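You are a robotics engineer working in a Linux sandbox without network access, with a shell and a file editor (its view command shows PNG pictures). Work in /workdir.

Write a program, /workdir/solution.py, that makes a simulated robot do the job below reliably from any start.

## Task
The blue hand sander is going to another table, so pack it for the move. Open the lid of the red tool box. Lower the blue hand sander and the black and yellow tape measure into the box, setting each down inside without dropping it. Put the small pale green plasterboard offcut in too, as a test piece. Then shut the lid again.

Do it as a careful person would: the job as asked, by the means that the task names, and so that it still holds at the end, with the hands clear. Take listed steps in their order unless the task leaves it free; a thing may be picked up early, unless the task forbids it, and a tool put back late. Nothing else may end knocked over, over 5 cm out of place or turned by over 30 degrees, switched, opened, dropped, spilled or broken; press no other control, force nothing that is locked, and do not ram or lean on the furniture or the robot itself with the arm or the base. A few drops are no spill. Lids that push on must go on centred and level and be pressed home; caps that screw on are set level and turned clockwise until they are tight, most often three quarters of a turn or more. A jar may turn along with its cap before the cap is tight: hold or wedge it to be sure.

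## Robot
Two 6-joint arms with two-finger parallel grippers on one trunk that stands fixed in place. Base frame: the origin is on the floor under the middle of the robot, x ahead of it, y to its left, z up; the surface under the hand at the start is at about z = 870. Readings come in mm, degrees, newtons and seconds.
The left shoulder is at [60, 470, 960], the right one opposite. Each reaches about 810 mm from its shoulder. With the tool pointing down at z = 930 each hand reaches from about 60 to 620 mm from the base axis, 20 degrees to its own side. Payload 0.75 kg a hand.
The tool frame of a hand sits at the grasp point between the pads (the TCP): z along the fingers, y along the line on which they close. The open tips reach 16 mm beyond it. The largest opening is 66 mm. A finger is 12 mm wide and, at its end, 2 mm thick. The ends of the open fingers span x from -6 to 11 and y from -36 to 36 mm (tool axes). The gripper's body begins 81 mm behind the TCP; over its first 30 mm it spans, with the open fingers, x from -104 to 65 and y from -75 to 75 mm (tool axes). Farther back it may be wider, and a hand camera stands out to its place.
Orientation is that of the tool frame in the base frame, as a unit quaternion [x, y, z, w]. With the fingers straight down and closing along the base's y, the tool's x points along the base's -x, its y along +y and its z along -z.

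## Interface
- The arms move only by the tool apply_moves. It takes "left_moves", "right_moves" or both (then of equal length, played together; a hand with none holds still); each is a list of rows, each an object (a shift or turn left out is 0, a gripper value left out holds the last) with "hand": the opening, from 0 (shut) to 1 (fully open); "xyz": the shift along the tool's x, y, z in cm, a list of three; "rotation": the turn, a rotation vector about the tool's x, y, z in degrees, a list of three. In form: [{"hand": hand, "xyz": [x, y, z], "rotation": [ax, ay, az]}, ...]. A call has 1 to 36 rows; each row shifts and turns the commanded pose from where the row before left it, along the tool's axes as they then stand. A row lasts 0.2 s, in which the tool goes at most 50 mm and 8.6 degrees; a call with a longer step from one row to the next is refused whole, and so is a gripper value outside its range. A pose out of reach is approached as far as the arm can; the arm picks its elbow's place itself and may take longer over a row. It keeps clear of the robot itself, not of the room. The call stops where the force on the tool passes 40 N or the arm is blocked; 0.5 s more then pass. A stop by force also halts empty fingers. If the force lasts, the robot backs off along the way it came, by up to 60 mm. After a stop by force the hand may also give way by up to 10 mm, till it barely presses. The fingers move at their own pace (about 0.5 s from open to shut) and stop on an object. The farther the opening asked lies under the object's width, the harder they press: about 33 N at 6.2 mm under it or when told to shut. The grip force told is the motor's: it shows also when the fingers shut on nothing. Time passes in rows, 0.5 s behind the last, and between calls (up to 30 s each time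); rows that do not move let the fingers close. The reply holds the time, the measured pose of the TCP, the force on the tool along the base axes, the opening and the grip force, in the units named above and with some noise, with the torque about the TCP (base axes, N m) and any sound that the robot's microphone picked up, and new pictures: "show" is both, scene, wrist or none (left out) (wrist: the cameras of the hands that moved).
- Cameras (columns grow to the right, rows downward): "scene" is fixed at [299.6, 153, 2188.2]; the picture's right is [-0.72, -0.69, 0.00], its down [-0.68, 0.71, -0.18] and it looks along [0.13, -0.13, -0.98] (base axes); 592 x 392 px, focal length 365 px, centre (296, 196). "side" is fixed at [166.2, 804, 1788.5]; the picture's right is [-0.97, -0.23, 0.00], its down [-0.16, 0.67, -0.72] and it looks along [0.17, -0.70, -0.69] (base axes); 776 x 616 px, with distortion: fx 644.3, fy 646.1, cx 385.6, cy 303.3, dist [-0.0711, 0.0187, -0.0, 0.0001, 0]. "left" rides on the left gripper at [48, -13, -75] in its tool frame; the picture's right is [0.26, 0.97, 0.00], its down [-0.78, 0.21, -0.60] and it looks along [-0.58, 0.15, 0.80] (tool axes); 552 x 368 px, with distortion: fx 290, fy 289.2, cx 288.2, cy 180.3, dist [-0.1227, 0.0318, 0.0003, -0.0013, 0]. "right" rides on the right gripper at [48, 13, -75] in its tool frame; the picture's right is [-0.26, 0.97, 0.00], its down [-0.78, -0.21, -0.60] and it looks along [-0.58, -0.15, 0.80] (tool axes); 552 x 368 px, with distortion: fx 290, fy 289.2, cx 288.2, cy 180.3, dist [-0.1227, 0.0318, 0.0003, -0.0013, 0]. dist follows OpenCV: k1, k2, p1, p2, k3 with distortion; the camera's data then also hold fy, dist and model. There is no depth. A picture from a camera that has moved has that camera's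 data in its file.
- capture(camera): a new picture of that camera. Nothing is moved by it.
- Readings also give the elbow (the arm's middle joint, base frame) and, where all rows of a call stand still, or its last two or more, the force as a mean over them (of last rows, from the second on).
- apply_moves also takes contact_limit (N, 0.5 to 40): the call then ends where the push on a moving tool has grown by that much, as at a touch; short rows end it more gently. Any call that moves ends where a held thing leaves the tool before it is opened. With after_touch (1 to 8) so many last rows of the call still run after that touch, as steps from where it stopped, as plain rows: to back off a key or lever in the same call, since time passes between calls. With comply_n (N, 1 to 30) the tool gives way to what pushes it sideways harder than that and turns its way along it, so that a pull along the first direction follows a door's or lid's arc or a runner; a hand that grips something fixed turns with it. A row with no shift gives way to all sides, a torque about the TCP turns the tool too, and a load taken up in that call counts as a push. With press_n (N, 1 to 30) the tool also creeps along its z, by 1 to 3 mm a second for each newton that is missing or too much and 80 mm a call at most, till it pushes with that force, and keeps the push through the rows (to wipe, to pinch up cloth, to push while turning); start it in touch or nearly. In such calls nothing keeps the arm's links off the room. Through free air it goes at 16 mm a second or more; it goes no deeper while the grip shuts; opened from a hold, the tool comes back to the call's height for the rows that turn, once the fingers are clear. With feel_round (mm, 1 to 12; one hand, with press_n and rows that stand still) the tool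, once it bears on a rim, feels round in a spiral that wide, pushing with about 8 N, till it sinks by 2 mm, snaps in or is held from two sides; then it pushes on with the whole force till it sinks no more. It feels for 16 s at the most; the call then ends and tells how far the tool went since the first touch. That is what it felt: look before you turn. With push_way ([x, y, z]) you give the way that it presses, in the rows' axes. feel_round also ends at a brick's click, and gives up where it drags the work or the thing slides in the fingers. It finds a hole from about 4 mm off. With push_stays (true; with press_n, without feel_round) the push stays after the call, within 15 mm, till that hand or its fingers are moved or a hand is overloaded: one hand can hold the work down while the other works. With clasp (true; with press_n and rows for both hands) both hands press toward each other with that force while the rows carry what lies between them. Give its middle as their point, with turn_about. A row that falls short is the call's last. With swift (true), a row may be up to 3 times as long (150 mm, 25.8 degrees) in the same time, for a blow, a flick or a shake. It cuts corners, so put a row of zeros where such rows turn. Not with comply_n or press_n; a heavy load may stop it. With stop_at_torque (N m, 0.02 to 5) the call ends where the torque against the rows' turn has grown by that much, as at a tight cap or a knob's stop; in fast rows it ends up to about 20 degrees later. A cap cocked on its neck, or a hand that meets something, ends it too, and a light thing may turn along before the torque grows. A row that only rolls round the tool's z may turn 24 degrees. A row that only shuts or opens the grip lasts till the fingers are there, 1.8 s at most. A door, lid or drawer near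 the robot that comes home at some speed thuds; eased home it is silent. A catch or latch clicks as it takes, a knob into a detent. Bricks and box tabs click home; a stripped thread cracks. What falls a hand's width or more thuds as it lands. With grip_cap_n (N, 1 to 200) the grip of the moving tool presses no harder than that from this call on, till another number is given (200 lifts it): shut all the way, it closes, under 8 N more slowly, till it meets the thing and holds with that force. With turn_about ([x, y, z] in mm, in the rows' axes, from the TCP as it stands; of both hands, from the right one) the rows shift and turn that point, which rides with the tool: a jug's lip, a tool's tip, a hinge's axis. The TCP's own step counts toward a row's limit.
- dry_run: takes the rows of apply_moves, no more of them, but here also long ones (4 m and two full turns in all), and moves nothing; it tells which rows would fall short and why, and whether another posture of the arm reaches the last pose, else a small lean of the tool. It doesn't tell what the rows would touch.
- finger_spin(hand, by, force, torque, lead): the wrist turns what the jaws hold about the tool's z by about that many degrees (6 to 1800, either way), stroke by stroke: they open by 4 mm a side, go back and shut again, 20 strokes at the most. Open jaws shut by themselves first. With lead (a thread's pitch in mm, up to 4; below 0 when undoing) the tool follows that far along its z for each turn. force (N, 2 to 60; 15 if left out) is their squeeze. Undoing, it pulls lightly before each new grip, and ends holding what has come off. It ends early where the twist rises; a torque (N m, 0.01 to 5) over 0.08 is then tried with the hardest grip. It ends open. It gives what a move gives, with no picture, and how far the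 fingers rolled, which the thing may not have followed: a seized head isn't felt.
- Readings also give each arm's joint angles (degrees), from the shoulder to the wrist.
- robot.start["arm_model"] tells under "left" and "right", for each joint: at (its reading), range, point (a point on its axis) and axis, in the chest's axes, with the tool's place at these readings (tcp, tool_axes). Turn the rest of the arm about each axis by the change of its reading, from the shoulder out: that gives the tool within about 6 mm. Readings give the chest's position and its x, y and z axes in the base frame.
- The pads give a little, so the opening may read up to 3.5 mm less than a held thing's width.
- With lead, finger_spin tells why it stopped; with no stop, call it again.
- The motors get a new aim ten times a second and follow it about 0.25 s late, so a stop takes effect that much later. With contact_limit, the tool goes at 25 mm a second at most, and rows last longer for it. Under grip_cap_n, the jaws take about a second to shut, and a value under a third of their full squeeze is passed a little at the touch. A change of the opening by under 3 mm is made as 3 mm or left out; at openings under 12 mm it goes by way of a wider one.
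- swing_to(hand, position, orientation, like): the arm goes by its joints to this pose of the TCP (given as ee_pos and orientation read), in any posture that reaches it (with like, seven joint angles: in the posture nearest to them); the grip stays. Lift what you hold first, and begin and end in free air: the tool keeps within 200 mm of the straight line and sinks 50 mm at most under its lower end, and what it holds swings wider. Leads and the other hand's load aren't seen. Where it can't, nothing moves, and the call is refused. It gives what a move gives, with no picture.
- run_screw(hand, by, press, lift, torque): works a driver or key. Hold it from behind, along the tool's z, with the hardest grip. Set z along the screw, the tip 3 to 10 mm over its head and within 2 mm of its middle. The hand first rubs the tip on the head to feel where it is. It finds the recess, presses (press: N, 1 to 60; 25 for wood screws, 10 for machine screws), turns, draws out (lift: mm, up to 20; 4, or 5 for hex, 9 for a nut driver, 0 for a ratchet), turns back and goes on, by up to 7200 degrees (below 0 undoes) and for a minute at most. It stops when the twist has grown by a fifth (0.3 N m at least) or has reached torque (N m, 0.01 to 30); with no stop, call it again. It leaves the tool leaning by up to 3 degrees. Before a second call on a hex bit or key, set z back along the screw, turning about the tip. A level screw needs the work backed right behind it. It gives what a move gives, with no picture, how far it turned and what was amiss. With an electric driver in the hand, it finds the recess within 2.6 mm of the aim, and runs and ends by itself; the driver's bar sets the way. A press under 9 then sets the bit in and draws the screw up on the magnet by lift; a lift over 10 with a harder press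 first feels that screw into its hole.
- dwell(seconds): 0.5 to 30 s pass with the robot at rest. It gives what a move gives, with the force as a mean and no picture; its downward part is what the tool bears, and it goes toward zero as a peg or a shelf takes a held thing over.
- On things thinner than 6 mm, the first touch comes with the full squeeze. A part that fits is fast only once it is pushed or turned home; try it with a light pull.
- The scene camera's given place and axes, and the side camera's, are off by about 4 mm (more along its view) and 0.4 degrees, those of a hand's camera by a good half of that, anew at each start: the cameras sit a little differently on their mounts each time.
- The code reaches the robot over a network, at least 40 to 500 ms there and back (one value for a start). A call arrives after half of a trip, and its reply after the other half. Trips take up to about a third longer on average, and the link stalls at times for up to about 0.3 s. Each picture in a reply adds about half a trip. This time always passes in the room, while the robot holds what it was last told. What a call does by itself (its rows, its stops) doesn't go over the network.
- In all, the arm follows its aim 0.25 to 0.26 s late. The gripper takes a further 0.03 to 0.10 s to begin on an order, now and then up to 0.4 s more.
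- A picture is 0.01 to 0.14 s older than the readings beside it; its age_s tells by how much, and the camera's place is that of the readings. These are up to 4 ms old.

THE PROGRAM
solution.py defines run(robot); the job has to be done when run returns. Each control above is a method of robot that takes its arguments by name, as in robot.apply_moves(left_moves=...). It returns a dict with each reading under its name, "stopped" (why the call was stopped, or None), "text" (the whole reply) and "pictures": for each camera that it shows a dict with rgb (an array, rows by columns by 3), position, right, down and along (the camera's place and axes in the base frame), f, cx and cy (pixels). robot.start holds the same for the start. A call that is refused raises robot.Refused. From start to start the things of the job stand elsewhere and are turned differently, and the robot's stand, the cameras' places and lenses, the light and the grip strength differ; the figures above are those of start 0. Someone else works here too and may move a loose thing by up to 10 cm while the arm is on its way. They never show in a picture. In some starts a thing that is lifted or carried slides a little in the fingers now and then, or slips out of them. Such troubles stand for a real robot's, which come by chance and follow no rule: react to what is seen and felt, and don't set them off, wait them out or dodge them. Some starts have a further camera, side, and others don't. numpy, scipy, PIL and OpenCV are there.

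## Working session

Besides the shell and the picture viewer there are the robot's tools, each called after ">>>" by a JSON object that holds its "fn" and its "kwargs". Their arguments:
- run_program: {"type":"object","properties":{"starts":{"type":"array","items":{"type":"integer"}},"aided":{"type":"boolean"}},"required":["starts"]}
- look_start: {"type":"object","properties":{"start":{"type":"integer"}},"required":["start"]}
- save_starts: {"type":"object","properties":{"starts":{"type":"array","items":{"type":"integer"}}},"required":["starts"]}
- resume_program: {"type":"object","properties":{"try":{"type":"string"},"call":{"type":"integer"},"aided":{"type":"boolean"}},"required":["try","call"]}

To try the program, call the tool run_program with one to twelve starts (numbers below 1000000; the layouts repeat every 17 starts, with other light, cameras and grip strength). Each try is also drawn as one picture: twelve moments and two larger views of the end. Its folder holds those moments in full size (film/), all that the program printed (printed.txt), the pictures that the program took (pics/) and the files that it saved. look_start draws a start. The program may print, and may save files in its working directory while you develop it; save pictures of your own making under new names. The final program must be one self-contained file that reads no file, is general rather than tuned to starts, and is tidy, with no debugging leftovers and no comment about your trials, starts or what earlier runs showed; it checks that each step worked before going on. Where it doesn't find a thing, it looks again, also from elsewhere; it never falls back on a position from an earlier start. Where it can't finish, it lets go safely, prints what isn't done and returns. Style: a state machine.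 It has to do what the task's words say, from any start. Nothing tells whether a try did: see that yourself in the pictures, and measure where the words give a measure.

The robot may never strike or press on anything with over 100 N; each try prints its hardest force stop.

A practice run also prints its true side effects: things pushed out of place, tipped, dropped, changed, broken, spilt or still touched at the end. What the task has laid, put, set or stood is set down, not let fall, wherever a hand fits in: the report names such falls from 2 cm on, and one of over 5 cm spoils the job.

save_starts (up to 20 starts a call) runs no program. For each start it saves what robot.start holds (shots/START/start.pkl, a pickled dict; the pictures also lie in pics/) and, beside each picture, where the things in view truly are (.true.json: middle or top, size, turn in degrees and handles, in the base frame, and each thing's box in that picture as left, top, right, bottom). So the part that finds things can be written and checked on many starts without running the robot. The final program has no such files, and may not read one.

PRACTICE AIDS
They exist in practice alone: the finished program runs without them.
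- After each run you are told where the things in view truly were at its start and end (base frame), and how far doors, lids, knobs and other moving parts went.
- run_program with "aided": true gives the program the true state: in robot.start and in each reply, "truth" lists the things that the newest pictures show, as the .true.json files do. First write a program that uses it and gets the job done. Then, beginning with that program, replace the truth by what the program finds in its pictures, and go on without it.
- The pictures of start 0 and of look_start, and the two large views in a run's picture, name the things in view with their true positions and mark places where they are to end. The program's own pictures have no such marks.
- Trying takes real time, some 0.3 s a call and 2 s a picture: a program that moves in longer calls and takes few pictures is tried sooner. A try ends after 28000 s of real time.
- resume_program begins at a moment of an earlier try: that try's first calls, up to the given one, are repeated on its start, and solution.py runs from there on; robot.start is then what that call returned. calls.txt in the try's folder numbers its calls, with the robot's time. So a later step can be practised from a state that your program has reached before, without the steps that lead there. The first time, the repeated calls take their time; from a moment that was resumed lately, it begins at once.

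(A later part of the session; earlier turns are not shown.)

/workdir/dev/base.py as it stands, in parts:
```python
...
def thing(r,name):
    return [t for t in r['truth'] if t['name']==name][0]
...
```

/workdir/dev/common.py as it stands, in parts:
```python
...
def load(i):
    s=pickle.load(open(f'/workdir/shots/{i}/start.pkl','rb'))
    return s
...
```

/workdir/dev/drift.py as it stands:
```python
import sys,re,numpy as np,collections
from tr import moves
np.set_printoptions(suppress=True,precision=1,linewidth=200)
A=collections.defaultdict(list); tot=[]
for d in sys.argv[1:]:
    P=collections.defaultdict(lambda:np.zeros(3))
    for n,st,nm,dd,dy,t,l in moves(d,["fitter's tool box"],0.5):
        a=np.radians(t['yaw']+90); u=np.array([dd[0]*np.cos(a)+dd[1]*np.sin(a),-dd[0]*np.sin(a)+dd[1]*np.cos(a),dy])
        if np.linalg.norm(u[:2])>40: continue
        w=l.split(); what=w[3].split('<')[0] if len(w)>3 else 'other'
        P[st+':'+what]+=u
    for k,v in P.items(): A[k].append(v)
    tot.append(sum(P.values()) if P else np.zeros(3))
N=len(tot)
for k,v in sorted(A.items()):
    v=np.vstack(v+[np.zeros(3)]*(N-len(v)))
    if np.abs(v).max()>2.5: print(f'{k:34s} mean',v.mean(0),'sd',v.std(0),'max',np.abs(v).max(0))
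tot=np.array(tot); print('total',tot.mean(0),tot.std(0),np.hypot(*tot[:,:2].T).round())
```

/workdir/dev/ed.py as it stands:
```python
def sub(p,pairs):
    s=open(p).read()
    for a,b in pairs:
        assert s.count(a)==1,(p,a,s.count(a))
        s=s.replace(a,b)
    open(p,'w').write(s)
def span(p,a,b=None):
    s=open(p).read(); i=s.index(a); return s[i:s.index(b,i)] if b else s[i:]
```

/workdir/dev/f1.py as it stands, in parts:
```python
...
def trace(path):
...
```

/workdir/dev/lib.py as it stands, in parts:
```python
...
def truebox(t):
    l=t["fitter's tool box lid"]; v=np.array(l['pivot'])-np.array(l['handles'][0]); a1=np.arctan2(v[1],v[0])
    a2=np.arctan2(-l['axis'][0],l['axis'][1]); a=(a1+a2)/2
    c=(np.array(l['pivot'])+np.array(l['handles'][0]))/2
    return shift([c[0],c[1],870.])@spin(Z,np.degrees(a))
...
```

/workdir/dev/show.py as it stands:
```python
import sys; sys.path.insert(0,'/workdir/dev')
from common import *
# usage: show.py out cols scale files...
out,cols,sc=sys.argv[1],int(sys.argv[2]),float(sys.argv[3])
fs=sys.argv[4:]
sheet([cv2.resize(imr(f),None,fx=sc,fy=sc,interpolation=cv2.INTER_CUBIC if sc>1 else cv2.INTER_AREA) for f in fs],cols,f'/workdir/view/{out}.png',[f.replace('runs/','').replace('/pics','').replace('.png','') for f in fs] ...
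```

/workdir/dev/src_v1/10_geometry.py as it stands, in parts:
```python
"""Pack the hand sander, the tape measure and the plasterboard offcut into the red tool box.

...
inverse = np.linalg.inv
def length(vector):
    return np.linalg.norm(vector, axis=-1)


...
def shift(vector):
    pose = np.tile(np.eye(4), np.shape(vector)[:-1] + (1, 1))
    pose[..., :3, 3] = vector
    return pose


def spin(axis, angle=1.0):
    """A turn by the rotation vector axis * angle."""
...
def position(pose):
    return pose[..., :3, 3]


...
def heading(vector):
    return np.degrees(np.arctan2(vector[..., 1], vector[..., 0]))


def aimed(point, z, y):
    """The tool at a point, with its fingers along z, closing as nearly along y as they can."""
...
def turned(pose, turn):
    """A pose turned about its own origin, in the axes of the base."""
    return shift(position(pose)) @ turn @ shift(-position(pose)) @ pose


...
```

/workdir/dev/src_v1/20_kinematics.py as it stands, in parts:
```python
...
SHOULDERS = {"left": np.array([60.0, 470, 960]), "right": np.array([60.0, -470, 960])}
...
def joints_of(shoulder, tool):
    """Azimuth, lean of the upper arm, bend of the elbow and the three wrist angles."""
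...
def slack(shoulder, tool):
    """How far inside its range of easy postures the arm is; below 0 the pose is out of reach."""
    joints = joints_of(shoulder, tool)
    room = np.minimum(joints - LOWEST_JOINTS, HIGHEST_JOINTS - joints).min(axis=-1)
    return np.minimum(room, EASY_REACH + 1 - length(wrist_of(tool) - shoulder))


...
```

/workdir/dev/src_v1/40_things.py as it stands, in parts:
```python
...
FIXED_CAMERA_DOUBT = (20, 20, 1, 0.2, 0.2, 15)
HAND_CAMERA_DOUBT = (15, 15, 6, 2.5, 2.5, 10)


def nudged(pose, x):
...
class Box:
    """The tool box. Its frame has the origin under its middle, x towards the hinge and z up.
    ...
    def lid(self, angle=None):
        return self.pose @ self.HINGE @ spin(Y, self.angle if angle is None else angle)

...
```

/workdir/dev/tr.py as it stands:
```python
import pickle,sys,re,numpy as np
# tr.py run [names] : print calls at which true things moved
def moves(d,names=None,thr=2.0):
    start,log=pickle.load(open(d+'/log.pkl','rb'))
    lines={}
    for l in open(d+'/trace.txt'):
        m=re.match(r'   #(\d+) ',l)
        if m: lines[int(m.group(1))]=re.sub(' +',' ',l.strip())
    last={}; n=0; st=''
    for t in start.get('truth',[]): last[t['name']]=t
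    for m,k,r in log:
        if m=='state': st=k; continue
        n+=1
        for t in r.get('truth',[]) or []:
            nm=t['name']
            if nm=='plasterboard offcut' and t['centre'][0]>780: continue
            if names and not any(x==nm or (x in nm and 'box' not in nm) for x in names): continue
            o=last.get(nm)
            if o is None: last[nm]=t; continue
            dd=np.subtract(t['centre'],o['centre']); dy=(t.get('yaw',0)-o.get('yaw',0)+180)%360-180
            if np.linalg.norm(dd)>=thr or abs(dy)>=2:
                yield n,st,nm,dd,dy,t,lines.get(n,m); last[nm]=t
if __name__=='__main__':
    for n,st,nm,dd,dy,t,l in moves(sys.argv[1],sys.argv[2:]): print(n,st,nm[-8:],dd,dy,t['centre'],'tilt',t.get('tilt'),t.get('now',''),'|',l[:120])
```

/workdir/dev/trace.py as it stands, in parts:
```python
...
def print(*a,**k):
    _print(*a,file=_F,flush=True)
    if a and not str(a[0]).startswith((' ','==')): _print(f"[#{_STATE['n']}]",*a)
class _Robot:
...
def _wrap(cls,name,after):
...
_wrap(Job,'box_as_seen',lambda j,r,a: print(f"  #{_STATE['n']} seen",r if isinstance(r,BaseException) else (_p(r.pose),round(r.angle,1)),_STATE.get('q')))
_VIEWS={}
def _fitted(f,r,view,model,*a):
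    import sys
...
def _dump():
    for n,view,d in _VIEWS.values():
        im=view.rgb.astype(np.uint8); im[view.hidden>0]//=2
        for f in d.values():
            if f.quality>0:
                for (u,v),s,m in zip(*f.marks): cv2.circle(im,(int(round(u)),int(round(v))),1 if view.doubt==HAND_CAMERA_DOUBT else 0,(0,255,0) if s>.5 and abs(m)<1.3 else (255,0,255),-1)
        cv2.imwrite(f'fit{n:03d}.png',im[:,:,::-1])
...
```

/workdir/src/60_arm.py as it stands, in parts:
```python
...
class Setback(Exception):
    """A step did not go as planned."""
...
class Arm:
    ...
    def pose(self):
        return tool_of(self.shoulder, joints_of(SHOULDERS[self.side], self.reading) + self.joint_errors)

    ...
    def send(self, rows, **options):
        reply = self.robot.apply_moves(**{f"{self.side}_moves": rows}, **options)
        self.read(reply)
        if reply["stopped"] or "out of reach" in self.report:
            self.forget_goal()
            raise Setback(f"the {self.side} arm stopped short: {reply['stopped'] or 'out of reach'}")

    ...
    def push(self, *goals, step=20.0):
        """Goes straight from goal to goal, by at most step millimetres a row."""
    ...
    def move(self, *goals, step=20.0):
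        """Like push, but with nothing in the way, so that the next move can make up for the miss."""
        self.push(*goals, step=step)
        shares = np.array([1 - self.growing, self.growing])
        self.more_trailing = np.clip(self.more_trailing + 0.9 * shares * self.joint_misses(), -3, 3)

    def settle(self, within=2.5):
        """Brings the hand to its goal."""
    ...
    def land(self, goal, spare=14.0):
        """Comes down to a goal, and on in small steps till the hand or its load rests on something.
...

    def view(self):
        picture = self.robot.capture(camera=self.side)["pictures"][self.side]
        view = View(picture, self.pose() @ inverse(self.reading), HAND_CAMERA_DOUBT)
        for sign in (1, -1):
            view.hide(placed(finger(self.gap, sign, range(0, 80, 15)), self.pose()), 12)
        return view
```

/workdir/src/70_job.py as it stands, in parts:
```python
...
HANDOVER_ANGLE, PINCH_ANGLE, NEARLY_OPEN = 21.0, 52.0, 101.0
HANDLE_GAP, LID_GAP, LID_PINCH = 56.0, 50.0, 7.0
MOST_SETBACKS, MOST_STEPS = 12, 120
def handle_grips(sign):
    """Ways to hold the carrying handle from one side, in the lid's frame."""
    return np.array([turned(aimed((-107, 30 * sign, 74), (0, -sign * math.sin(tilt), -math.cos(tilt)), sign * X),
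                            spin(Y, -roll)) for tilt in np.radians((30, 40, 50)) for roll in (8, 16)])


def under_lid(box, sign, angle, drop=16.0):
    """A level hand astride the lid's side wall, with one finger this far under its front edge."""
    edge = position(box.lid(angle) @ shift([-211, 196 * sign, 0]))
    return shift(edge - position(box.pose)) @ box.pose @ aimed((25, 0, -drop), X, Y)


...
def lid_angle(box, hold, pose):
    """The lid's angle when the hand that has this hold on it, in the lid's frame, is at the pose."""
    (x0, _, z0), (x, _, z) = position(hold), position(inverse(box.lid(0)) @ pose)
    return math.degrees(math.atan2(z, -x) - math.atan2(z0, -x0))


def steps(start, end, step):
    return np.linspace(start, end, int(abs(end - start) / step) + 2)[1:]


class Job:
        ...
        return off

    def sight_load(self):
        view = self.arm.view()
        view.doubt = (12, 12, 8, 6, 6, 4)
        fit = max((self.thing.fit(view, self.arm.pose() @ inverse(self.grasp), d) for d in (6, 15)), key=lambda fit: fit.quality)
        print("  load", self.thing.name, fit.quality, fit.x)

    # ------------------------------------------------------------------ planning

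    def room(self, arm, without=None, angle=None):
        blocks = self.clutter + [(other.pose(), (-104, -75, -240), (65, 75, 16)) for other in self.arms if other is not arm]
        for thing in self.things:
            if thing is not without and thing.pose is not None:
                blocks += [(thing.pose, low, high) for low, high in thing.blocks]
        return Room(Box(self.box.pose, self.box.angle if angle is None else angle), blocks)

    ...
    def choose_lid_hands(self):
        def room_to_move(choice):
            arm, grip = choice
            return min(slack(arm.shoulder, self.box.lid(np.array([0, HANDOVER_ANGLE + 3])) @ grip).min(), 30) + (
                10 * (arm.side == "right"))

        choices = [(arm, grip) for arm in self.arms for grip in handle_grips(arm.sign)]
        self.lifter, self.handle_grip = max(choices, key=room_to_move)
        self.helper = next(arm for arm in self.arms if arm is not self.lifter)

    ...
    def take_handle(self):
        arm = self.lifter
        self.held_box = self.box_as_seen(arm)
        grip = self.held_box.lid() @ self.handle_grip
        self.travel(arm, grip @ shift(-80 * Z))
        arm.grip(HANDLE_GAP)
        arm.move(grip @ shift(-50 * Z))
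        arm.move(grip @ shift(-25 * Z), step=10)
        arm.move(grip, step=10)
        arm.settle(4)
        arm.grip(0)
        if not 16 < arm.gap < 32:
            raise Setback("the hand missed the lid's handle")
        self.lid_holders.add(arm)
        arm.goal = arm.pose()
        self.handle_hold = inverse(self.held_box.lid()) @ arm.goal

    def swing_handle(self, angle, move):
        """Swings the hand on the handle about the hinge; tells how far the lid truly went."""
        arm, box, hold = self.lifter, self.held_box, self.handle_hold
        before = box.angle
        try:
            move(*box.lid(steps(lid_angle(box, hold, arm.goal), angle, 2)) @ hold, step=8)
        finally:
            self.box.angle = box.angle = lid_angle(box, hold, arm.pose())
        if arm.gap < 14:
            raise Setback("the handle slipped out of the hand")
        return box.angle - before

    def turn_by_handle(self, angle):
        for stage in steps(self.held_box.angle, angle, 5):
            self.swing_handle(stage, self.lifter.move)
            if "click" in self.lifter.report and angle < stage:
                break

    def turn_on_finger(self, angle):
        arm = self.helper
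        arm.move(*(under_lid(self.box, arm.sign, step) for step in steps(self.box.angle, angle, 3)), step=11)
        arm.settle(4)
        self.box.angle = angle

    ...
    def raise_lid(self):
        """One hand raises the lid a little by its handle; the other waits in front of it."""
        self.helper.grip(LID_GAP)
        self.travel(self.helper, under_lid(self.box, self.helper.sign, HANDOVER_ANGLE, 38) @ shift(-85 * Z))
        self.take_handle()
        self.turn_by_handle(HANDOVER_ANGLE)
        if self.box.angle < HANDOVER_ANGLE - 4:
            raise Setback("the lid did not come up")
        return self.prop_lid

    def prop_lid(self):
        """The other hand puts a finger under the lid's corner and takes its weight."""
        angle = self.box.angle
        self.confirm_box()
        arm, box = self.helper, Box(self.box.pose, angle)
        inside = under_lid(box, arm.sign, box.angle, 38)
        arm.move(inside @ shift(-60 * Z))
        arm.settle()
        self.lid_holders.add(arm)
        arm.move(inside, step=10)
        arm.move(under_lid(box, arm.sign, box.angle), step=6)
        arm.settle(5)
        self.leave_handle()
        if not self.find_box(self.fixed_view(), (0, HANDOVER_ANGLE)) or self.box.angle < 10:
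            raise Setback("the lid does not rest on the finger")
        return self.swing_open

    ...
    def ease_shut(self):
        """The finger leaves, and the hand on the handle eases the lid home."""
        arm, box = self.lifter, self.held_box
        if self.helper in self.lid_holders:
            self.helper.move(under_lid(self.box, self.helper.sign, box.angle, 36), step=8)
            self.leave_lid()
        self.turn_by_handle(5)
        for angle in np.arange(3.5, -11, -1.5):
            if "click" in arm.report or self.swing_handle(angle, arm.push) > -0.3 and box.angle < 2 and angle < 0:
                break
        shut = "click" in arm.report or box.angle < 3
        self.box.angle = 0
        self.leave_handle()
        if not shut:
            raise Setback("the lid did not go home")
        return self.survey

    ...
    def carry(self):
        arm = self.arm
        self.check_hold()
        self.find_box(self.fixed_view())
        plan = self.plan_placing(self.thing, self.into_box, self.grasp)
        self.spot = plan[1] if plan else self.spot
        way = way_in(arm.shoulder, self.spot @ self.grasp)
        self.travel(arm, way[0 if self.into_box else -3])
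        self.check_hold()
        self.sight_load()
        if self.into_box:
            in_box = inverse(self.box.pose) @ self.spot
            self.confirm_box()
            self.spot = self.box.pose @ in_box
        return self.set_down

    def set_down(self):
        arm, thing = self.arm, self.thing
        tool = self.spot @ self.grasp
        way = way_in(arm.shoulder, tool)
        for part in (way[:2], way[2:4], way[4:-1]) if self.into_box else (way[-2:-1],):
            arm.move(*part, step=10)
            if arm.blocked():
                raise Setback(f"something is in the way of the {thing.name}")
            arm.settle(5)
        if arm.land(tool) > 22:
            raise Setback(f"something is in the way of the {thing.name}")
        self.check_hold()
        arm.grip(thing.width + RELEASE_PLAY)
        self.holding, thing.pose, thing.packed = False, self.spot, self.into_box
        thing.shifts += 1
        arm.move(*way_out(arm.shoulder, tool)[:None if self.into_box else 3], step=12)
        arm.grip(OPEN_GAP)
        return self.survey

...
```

View /workdir/view/a.png

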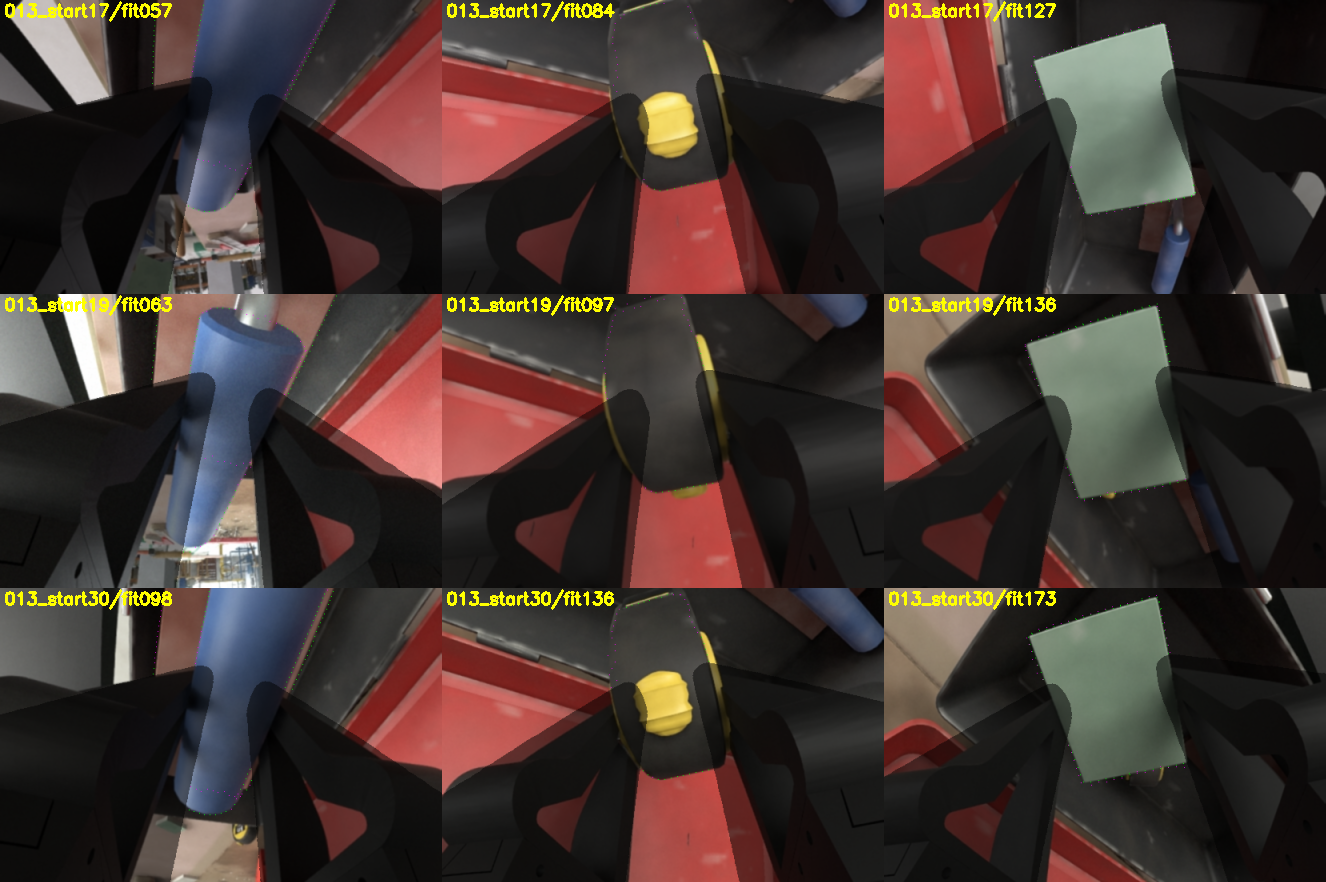

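```bash
cd /workdir/dev; python3 inhand.py '../runs/013_start*' | sed 's/  */ /g' | cut -c1-80; python3 drift.py ../runs/013_start{17,18,19,20,30}
```

```text
start17 sander max shift 3 at #59 [-6. -2. 33.] -> [-7. 0. 34.] tilt [0, 1, 14, 
start17 measure max shift 6 at #94 [ 2. 0. 17.] -> [-2. 4. 14.] tilt [0, 1, 9, 9
start17 offcut max shift 5 at #137 [-7. -2. 8.] -> [-10. 1. 8.] tilt [0, 1, 11, 
start18 measure max shift 5 at #43 [-3. 1. 24.] -> [-5. -4. 25.] tilt [2, 2, 2, 
start18 offcut max shift 3 at #90 [ 0. -1. 12.] -> [-1. 2. 11.] tilt [0, 1, 2, 2
start18 sander max shift 3 at #171 [ 9. 2. 19.] -> [11. 3. 20.] tilt [0, 0, 4, 1
start18 measure max shift 7 at #195 [ 5. 1. 17.] -> [ 2. 3. 24.] tilt [0, 1, 11,
start18 offcut max shift 5 at #240 [-1. 0. 10.] -> [-4. 2. 13.] tilt [0, 1, 14, 
start19 sander max shift 3 at #76 [11. 2. 23.] -> [14. 3. 23.] tilt [0, 1, 16, 1
start19 measure max shift 4 at #100 [-3. -1. 12.] -> [-3. 4. 12.] tilt [1, 1, 1,
start19 offcut max shift 5 at #149 [-2. -0. 9.] -> [-4. 3. 10.] tilt [0, 0, 4, 3
start20 sander max shift 4 at #71 [13. -2. 27.] -> [10. -3. 27.] tilt [0, 1, 8, 
start20 measure max shift 5 at #114 [ 0. 2. 16.] -> [ 1. -3. 18.] tilt [1, 0, 7,
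start20 offcut max shift 4 at #153 [-1. 0. 10.] -> [-1. -4. 11.] tilt [1, 0, 9, 
start30 offcut max shift 9 at #34 [-0. 6. 16.] -> [1. 4. 8.] tilt [0, 4, 21, 2, 
start30 sander max shift 7 at #96 [-6. 3. 22.] -> [-5. -4. 20.] tilt [0, 1, 7, 8
start30 measure max shift 4 at #149 [ 1. -1. 11.] -> [ 5. -2. 11.] tilt [1, 1, 4
start30 offcut max shift 3 at #176 [ 3. 4. 10.] -> [ 5. 0. 11.] tilt [0, 0, 0, 1
start33 offcut max shift 1 at #233 [ 2. -0. 9.] -> [ 2. -0. 10.] tilt [0, 1, 2, 
start33 offcut max shift 1 at #285 [ 2. 0. 10.] -> [ 1. -1. 10.] tilt [0, 1, 1, 
ease_shut:leave_lid                mean [ 1.3 -0.9 -0.2] sd [2.6 1.8 0.4] max [6.6 4.6 1. ]
ease_shut:swing_handle             mean [2.2 1.4 0.2] sd [0.7 1.5 0.4] max [3.  2.9 1. ]
lower_lid:grip                     mean [1.6 0.3 0. ] sd [1.2 1.  0.6] max [3.2 1.6 1. ]
prop_lid:grip                      mean [-0.8  0.3  0. ] sd [1.6 0.5 0.6] max [3.9 1.3 1. ]
prop_lid:settle                    mean [-2.2 -0.2 -0.2] sd [4.  0.5 0.4] max [10.1  1.2  1. ]
raise_lid:grip                     mean [3.8 0.3 0.2] sd [2.6 1.5 0.4] max [7.3 2.1 1. ]
raise_lid:swing_handle             mean [ 4.3 -1.2  0. ] sd [4.5 3.4 0.6] max [12.3  6.   1. ]
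swing_open:grip                    mean [-0.4  1.4  0.2] sd [0.6 2.9 0.4] max [1.1 7.2 1. ]
swing_open:turn_by_side_wall       mean [2.5 0.9 0.2] sd [1.9 1.  0.7] max [5.1 2.6 1. ]
take_open_lid:grip                 mean [0.7 0.3 0. ] sd [1.3 1.2 0.6] max [3.3 2.6 1. ]
total [12.9  2.8  0.6] [4.9 5.9 0.5] [ 6. 10. 13. 15. 25.]
```

```bash
cd /workdir/dev; for r in 18 20; do python3 tr.py ../runs/013_start$r "fitter's tool box" | sed 's/  */ /g;s/tool box//' | cut -c1-170; done; sed 's/  */ /g' ../runs/013_start18/trace.txt | cut -c1-120 | sed -n '/== raise_lid/,/== survey/p' | head -44 | tail -40
cat > ang.py <<'E'
import sys,glob,pickle,re
for d in sorted(sum((glob.glob(a) for a in sys.argv[1:]),[])):
    start,log=pickle.load(open(d+'/log.pkl','rb')); a=None; out=[]
    for m,k,r in log:
        if m=='state':
            if k in('prop_lid','swing_open','ease_shut','lower_lid'): out.append(f'{k}:{a}')
            continue
        for t in r.get('truth',[]):
            if t['name'].endswith('lid'): a=t.get('now')
    print(d[-7:],*out)
E
python3 ang.py '../runs/01[23]_start*'
```

```text
119 raise_lid  [ 2. -1. 0.] 0.0 [451.0, 40.0, 931.0] tilt 0 | #119 t197 l swing_handle<turn_by_handle n3 p[ 441. 70. 1070.] e[-3.8 -1.4 -9.8] r2.0 lag11.9 g22.4 F[-20 10 
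120 raise_lid  [11. 2. 0.] -2.0 [462.0, 42.0, 931.0] tilt 0 | #120 t199 l swing_handle<turn_by_handle n3 p[ 452. 72. 1070.] e[ -0.1 -0.1 -18. ] r1.8 lag-5.6 g22.0 F[-23 9
122 raise_lid  [-1. 3. 1.] 1.0 [461.0, 45.0, 932.0] tilt 0 | #122 t201 l swing_handle<turn_by_handle n3 p[ 475. 77. 1098.] e[ 4.6 3.3 -4.4] r1.0 lag-19.5 g22.0 F[-24 12 -
127 prop_lid  [-6. 0. -1.] 1.0 [455.0, 45.0, 931.0] tilt 0 | #127 t207 r settle<prop_lid n1 p[ 401. -155. 1049.] e[ 1.9 -0.1 -7. ] r1.9 lag-35.3 g50.0 F[ 2 8 -21]
128 prop_lid  [-5. -1. 0.] -1.0 [450.0, 44.0, 931.0] tilt 0 | #128 t208 r settle<prop_lid n1 p[ 399. -154. 1057.] e[0.1 0.8 0.7] r0.3 lag-34.2 g50.0 F[ 8 10 -18]
129 prop_lid  [-4. 1. 0.] 1.0 [446.0, 45.0, 931.0] tilt 0 | #129 t209 l grip<leave_handle n2 p[ 482. 81. 1115.] e[12.2 6.9 13.3] r2.9 lag-1.5 g55.6 F[7 0 6]
139 swing_open  [4. 3. 1.] 1.0 [450.0, 48.0, 932.0] tilt 0 | #139 t233 r turn_by_side_wall<swing_open n4 p[ 604. -133. 1171.] e[-0. 3.5 -1.8] r0.6 lag-19.3 g5.2 F[-18 -16
283 ease_shut  [ 7. -4. -1.] -1.0 [457.0, 44.0, 931.0] tilt 0 | #283 t460 r leave_lid<ease_shut n8 p[ 318. -164. 1046.] e[ 2.1 -0. 1.6] r1.0 lag-9.9 g50.4 F[ 6 12 -5]
286 ease_shut  [2. 1. 0.] 0.0 [459.0, 45.0, 931.0] tilt 0 | #286 t464 l swing_handle<turn_by_handle n3 p[ 456. 76. 1081.] e[ -1.2 -4.2 -13.1] r1.4 lag-39.9 g22.0 F[ 25 -1
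37 raise_lid  [ 6. -1. 0.] 0.0 [426.0, 9.0, 931.0] tilt 0 | #37 t76 l grip<take_handle n2 p[ 409. 48. 1068.] e[-3.3 -4.2 -0.5] r0.4 lag-4.9 g22.1 F[-13 10 1]
56 swing_open  [3. 3. 1.] 1.0 [429.0, 12.0, 932.0] tilt 0 | #56 t108 r turn_by_side_wall<swing_open n4 p[ 597. -148. 1168.] e[-1.3 2. -3. ] r0.4 lag-16.9 g5.2 F[-16 -12 -
181 lower_lid  [ 3. -1. -1.] -1.0 [432.0, 11.0, 931.0] tilt 0 | #181 t305 l grip<take_handle n2 p[ 449. 56. 1105.] e[-2.2 -2.4 2.6] r0.3 lag-1.2 g21.8 F[-3 2 5]
188 ease_shut  [ 2. -1. 0.] 0.0 [434.0, 10.0, 931.0] tilt 0 | #188 t314 l swing_handle<ease_shut n1 p[ 420. 51. 1079.] e[-2.5 -1.8 0.1] r0.5 lag-14.7 g22.0 F[ 8 -9 5]
 #106 t178 r travel<raise_lid n1 p[ 309. -167. 1030.] e[ 0.6 0.4 -1.2] r1.1 lag-0.2 g50.0 F[ -5 -10 3]
 #107 t182 l travel<view_of_lid n16 p[ 339. 213. 1204.] e[-2. -1.1 -1.3] r0.2 lag-1.2 g66.0 F[-11 10 -15]
 #108 seen ('[439. 40. 868.] 5.0', np.float64(1.2)) q0.88 m173 x[ 2.6 -0.3 -1.9 -0. -1.2 0. -2.8]
 #109 t186 l travel<take_handle n15 p[ 421. 129. 1114.] e[ 0.6 -1.5 -3.7] r0.9 lag-14.2 g66.0 F[16 -9 5]
 #110 t187 l grip<take_handle n2 p[ 421. 129. 1115.] e[ 1.1 -1.3 -3.4] r0.7 lag-13.9 g56.0 F[12 -6 1]
 #111 t188 l take_handle<raise_lid n2 p[ 428. 106. 1099.] e[ 1. -1.4 -0.2] r0.3 lag-2.6 g56.0 F[-13 9 -4]
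 #112 t190 l take_handle<raise_lid n3 p[ 430. 87. 1084.] e[-2.2 -1.8 -0.3] r0.5 lag-3.0 g56.0 F[-13 10 -4]
 #113 t191 l take_handle<raise_lid n3 p[ 439. 69. 1075.] e[ 0.8 -0.9 6.3] r0.8 lag3.3 g56.0 F[-11 10 -1]
 #114 t192 l settle<take_handle n1 p[ 440. 68. 1075.] e[ 1.8 -2. 6.4] r1.3 lag11.5 g55.6 F[ 3 -2 11]
 #115 t193 l settle<take_handle n1 p[ 439. 69. 1074.] e[ 0.1 -1.3 6. ] r1.1 lag18.5 g55.2 F[11 -7 16]
 #116 t194 l settle<take_handle n1 p[ 437. 70. 1075.] e[-1.4 0.3 6.3] r0.5 lag24.1 g55.2 F[ 4 -5 16]
 #117 t194 l settle<take_handle n1 p[ 437. 70. 1075.] e[-1.5 0.3 6.2] r0.5 lag29.6 g55.2 F[-4 1 16]
 #118 t196 l grip<take_handle n2 p[ 437. 71. 1071.] e[-1.2 0.8 2.4] r1.0 lag25.8 g22.0 F[-9 4 9]
 #119 t197 l swing_handle<turn_by_handle n3 p[ 441. 70. 1070.] e[-3.8 -1.4 -9.8] r2.0 lag11.9 g22.4 F[-20 10 2]
 #120 t199 l swing_handle<turn_by_handle n3 p[ 452. 72. 1070.] e[ -0.1 -0.1 -18. ] r1.8 lag-5.6 g22.0 F[-23 9 -8]
 #121 t200 l swing_handle<turn_by_handle n3 p[ 463. 74. 1084.] e[ 2. 1. -11.7] r1.8 lag-15.8 g22.0 F[-22 8 -15]
 #122 t201 l swing_handle<turn_by_handle n3 p[ 475. 77. 1098.] e[ 4.6 3.3 -4.4] r1.0 lag-19.5 g22.0 F[-24 12 -17]
== prop_lid #122
 #123 box True [450. 45. 870.] 3.6 18.5 q0.74 m83 x[ 9.3 4.1 -0. -0. -0. -1.3 -3.2]
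 #124 t203 r prop_lid n2 p[ 338. -159. 1035.] e[-0.7 -0.4 1. ] r0.4 lag0.5 g50.0 F[ -5 -10 2]
 #125 t204 r prop_lid n6 p[ 396. -153. 1031.] e[-2.4 2.5 -3. ] r0.6 lag-2.8 g50.0 F[ -9 -10 0]
 #126 t206 r prop_lid n4 p[ 401. -154. 1039.] e[ 2.4 1. -17.1] r2.9 lag-29.0 g50.0 F[ -2 4 -18]
 #127 t207 r settle<prop_lid n1 p[ 401. -155. 1049.] e[ 1.9 -0.1 -7. ] r1.9 lag-35.3 g50.0 F[ 2 8 -21]
 #128 t208 r settle<prop_lid n1 p[ 399. -154. 1057.] e[0.1 0.8 0.7] r0.3 lag-34.2 g50.0 F[ 8 10 -18]
 #129 t209 l grip<leave_handle n2 p[ 482. 81. 1115.] e[12.2 6.9 13.3] r2.9 lag-1.5 g55.6 F[7 0 6]
 #130 t211 l leave_handle<prop_lid n5 p[ 470. 134. 1159.] e[ 1. -0.9 5.8] r1.5 lag-24.0 g56.0 F[ 2 -2 -7]
 #131 t216 l travel<leave_handle n22 p[ 300. 472. 1158.] e[-0.1 2.1 -0.6] r0.2 lag-2.8 g56.0 F[13 -1 8]
 #132 t218 l grip<leave_handle n2 p[ 299. 473. 1157.] e[-1.2 3.3 -1. ] r0.7 lag-3.3 g66.0 F[13 0 8]
 #133 box True [437. 45. 870.] 4.8 29.4 q0.90 m142 x[-13.2 0.1 -0.1 -0. 0. 1.2 11. ]
== swing_open #133
 #134 t221 r turn_on_finger<swing_open n11 p[ 454. -151. 1145.] e[-1.7 -0.9 0.6] r0.9 lag-3.5 g50.0 F[-9 -9 -4]
 #135 t227 r grip<turn_by_side_wall n2 p[ 455. -149. 1145.] e[-0.6 1.3 0.3] r0.4 lag-3.8 g6.0 F[-6 -5 -1]
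 #136 t228 r turn_by_side_wall<swing_open n5 p[ 497. -147. 1164.] e[ 1.5 -0.9 -2.5] r0.7 lag-6.8 g5.6 F[-10 -10 -5]
 #137 t230 r turn_by_side_wall<swing_open n4 p[ 532. -145. 1171.] e[ 0.6 -2.2 -4.3] r0.6 lag-11.7 g5.2 F[-12 -13 -8]
 #138 t231 r turn_by_side_wall<swing_open n4 p[ 572. -140. 1173.] e[ 3.8 -0.7 -4.3] r0.6 lag-16.6 g5.2 F[-14 -15 -11]
 #139 t233 r turn_by_side_wall<swing_open n4 p[ 604. -133. 1171.] e[-0. 3.5 -1.8] r0.6 lag-19.3 g5.2 F[-18 -16 -10]
 #140 t234 r grip<turn_by_side_wall n2 p[ 604. -132. 1175.] e[0.1 4.6 2.3] r0.8 lag-15.1 g49.6 F[-8 -6 -5]
 #141 t237 r leave_lid<swing_open n8 p[ 514. -147. 1189.] e[-5.8 -3.4 16.9] r3.0 lag-19.1 g49.6 F[13 12 2]
 #142 t238 r grip<leave_lid n2 p[ 513. -147. 1189.] e[-6.5 -3.8 17.5] r3.0 lag-18.5 g65.6 F[12 11 1]
== survey #142
_start1 prop_lid:20.6 swing_open:24.2 lower_lid:50.5 ease_shut:21.4
start10 prop_lid:19.6 swing_open:25.9 lower_lid:51.1 ease_shut:21.3
start11 prop_lid:21.3 swing_open:23.7 lower_lid:49.2 ease_shut:22.1
start12 prop_lid:17.4 swing_open:28.1 lower_lid:52.7 ease_shut:22.3
start13 prop_lid:20.9 swing_open:22.6 lower_lid:46.5 ease_shut:21.1
start14 prop_lid:21.5 swing_open:22.1 lower_lid:49.7 ease_shut:21.5
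start15 prop_lid:21.9 swing_open:21.2 lower_lid:47.1 ease_shut:19.8
start16 ease_shut:18.2 prop_lid:19.5 swing_open:22.8 lower_lid:49.8 ease_shut:21.4
_start9 prop_lid:21.9 swing_open:24.7 lower_lid:51.8 ease_shut:22.9
start17 prop_lid:21.6 swing_open:17.9 lower_lid:44.8 ease_shut:16.1
start18 prop_lid:16.2 swing_open:29.6 lower_lid:50.1 ease_shut:23.2 ease_shut:3.1
start19 prop_lid:20.4 swing_open:22.5 lower_lid:47.9 ease_shut:22.4
start20 prop_lid:19.0 swing_open:20.7 lower_lid:47.7 ease_shut:20.5
start30 prop_lid:20.9 swing_open:22.4 lower_lid:47.7 ease_shut:21.0
start33 ease_shut:15.4 ease_shut:4.3 ease_shut:19.4 ease_shut:18.2 ease_shut:12.2 ease_shut:4.3 ease_shut:4.7 ease_shut:3.7 ease_shut:3.7 ease_shut:6.3 ease_shut:10.4 ease_shut:2.6
```

```bash
cd /workdir; python3 dev/show.py a 2 1 runs/013_start33/fit029.png runs/013_start30/fit064.png; python3 - <<'E'
import sys; sys.path.insert(0,'/workdir/dev')
from lib import *
import pickle
for k in range(17):
    st=pickle.load(open(f'/workdir/shots/{k}/start.pkl','rb'))
    import json,glob
    t={}
    for f in glob.glob(f'/workdir/shots/{k}/pics/*.true.json'):
        j=json.load(open(f)); 
        for x in (j if isinstance(j,list) else j.get('things',[])): t[x['name']]=x
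    box=Box(truebox(t),0); out=[]
    for side,sign in(('right',-1),('left',1)):
      for y,tilt,roll in((30,50,16),(45,50,16),(45,40,16),(45,50,8)):
        g=turned(aimed((-110,y*sign,74),(0,-sign*math.sin(math.radians(tilt)),-math.cos(math.radians(tilt))),sign*X),spin(Y,-roll))
        T=box.lid(np.array([0,21.]))@g
        out.append(f'{joints_of(SHOULDERS[side],T)[1,2]:.0f}/{slack(SHOULDERS[side],T).min():.0f}')
      out.append('|')
    print(k,position(box.pose)[:2].round(),round(heading(box.pose[:3,0])),*out)
E
```

```text
0 [464. -23.] -19 55/18 59/18 46/27 56/24 | 0/-76 0/-73 0/-91 0/-87 |
1 [448.  40.] 5 0/-34 0/-27 0/-51 0/-39 | 49/29 52/29 40/15 47/30 |
2 [418. -46.] -1 55/30 58/31 47/29 53/38 | 27/-5 33/3 0/-23 24/-8 |
3 [420.  10.] 8 27/-4 31/2 0/-22 20/-11 | 55/22 58/22 46/28 54/29 |
4 [412. -90.] 3 59/37 61/38 52/36 56/36 | 17/-14 27/-5 0/-34 17/-14 |
5 [438. -90.] 10 41/18 43/21 32/2 35/7 | 14/-16 26/-5 0/-36 18/-14 |
6 [470. -70.] 0 40/16 43/21 29/-2 36/8 | 0/-51 0/-43 0/-69 0/-54 |
7 [ 372. -100.] 1 74/31 75/33 67/35 72/40 | 27/-4 34/6 0/-23 27/-4 |
8 [402.  -1.] 9 37/11 40/16 25/-7 32/3 | 59/19 62/19 50/29 59/26 |
9 [ 370. -118.] -14 87/18 89/19 81/26 87/26 | 0/-54 0/-47 0/-71 0/-60 |
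10 [438. -44.] -12 60/21 63/22 52/30 59/29 | 0/-46 0/-40 0/-62 0/-54 |
11 [394. -76.] -1 67/29 69/31 60/34 65/38 | 26/-6 32/3 0/-25 24/-8 |
12 [416.  44.] 6 17/-14 24/-7 0/-32 8/-19 | 61/25 63/25 53/32 59/33 |
13 [362. -42.] 6 63/32 65/33 56/36 60/40 | 57/18 61/18 48/29 57/24 |
14 [386. -16.] -8 65/19 68/20 57/29 64/27 | 41/17 44/24 30/-1 38/12 |
15 [380.   0.] -10 65/17 69/16 58/27 66/23 | 44/22 46/28 33/5 40/15 |
16 [464. -73.] 2 39/15 42/20 28/-3 34/6 | 0/-43 0/-34 0/-61 0/-45 |
```

View /workdir/view/a.png

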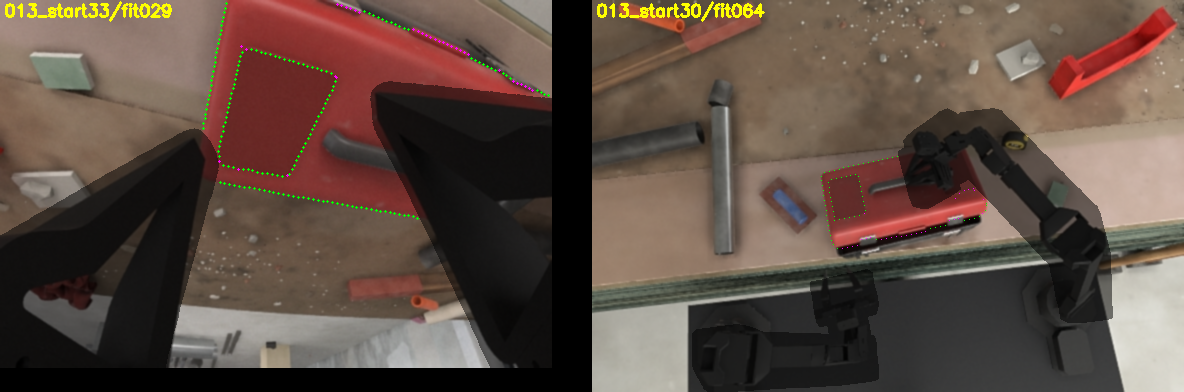

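```bash
cd /workdir; cat > /tmp/e.py <<'E'
import sys; sys.path.insert(0,'/workdir/dev')
from ed import *
p='/workdir/src/70_job.py'
sub(p,[("aimed((-107, 30 * sign, 74)","aimed((-110, 38 * sign, 74)"),
(span(p,'        def room_to_move(choice):','        choices = ['),'''        def room_to_move(choice):
            arm, grip = choice
            tools = self.box.lid(np.array([0, HANDOVER_ANGLE + 3])) @ grip
            bend = joints_of(arm.shoulder, tools)[:, 2].min()
            return min(slack(arm.shoulder, tools).min(), 20) + min(bend, 55) + 5 * (arm.side == "right")

'''),
('''        arm.move(grip, step=10)
        arm.settle(4)
        arm.grip(0)
''','''        arm.settle(4)
        arm.push(grip, step=10)
        arm.grip(0)
'''),
(span(p,'    def swing_handle(','    def turn_on_finger'),'''    def swing_handle(self, angle, move):
        """Swings the hand on the handle about the hinge; tells how far the lid truly went."""
        arm, box, hold = self.lifter, self.held_box, self.handle_hold
        before = box.angle
        try:
            move(*box.lid(steps(lid_angle(box, hold, arm.goal), angle, 2)) @ hold, step=8)
        except Setback as setback:
            print(f"{setback}; at long reach the joints' friction alone can cause that")
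        self.box.angle = box.angle = lid_angle(box, hold, arm.pose())
        if arm.gap < 14:
            raise Setback("the handle slipped out of the hand")
        return box.angle - before

    def turn_by_handle(self, angle):
        """Swings the lid in short stages, each of which makes up for the sag of the one before."""
        box = self.held_box
        for _ in range(9):
            rest = angle - box.angle
            if abs(rest) < 1.5 or (rest < 0 and "click" in self.lifter.report):
                return
            self.swing_handle(box.angle + np.clip(rest, -5, 5), self.lifter.move)

'''),
('''        inside = under_lid(box, arm.sign, box.angle, 38)
''','''        inside = under_lid(box, arm.sign, box.angle, ENTRY_DROP)
'''),
("HANDOVER_ANGLE, 38) @","HANDOVER_ANGLE, ENTRY_DROP) @"),
("HANDLE_GAP, LID_GAP, LID_PINCH = 56.0, 50.0, 7.0","HANDLE_GAP, LID_GAP, LID_PINCH, ENTRY_DROP = 56.0, 50.0, 7.0, 34.0"),
('''        arm.move(under_lid(box, arm.sign, box.angle), step=6)
        arm.settle(5)
''','''        arm.push(under_lid(box, arm.sign, box.angle, 8), step=6)
'''),
("self.helper.move(under_lid(self.box, self.helper.sign, box.angle, 36), step=8)","self.helper.move(shift(-16 * Z) @ self.helper.pose(), step=8)"),
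(span(p,'    def sight_load','    # ------------------------------------------------------------------ planning'),'''    def load_has_slid(self):
        """Looks at the thing in the hand, and corrects the grasp if it lies well off it."""
        view, expected = self.arm.view(LOAD_DOUBT), self.arm.pose() @ inverse(self.grasp)
        fit = max((self.thing.fit(view, expected, distance) for distance in (6, 15)), key=lambda fit: fit.quality)
        slide = position(inverse(expected) @ fit.pose) * (1, 0, 1)
        if fit.quality < 0.6 or length(slide) < 8:
            return False
        self.grasp = shift(-slide) @ self.grasp
        return True

'''),
('''        self.sight_load()
        if self.into_box:
            in_box''','''        if self.into_box:
            if self.load_has_slid():
                return self.carry
            in_box'''),
("if arm.land(tool) > 22:","if arm.land(tool) > 30:"),
])
sub('/workdir/src/60_arm.py',[("    def view(self):","    def view(self, doubt=HAND_CAMERA_DOUBT):"),("inverse(self.reading), HAND_CAMERA_DOUBT)","inverse(self.reading), doubt)"),
('''            raise Setback(f"the {self.side} arm stopped short: {reply['stopped'] or 'out of reach'}")''','''            raise Setback(f"the {self.side} arm stopped short ({reply['stopped'] or 'out of reach'})")''')])
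sub('/workdir/src/40_things.py',[("HAND_CAMERA_DOUBT = (15, 15, 6, 2.5, 2.5, 10)\n","HAND_CAMERA_DOUBT = (15, 15, 6, 2.5, 2.5, 10)\nLOAD_DOUBT = (12, 12, 8, 5, 5, 4)\n")])
sub('/workdir/dev/trace.py',[("1 if view.doubt==HAND_CAMERA_DOUBT else 0","0 if view.doubt==FIXED_CAMERA_DOUBT else 1"),
("_VIEWS={}\n","_wrap(Job,'load_has_slid',lambda j,r: print(f\"  #{_STATE['n']} load\" if r is False else 'slid',r,_STATE.get('q')))\n_VIEWS={}\n"),
("""_print(f"[#{_STATE['n']}]",*a)""","""_print(f"[#{_STATE['n']}]",*[str(x).replace('the force on the tool passed its limit at','').split('(the readings')[0].split('; the commanded')[0] for x in a])""")])
E
python3 /tmp/e.py; dev/build.sh
```

```text
(no output)
```

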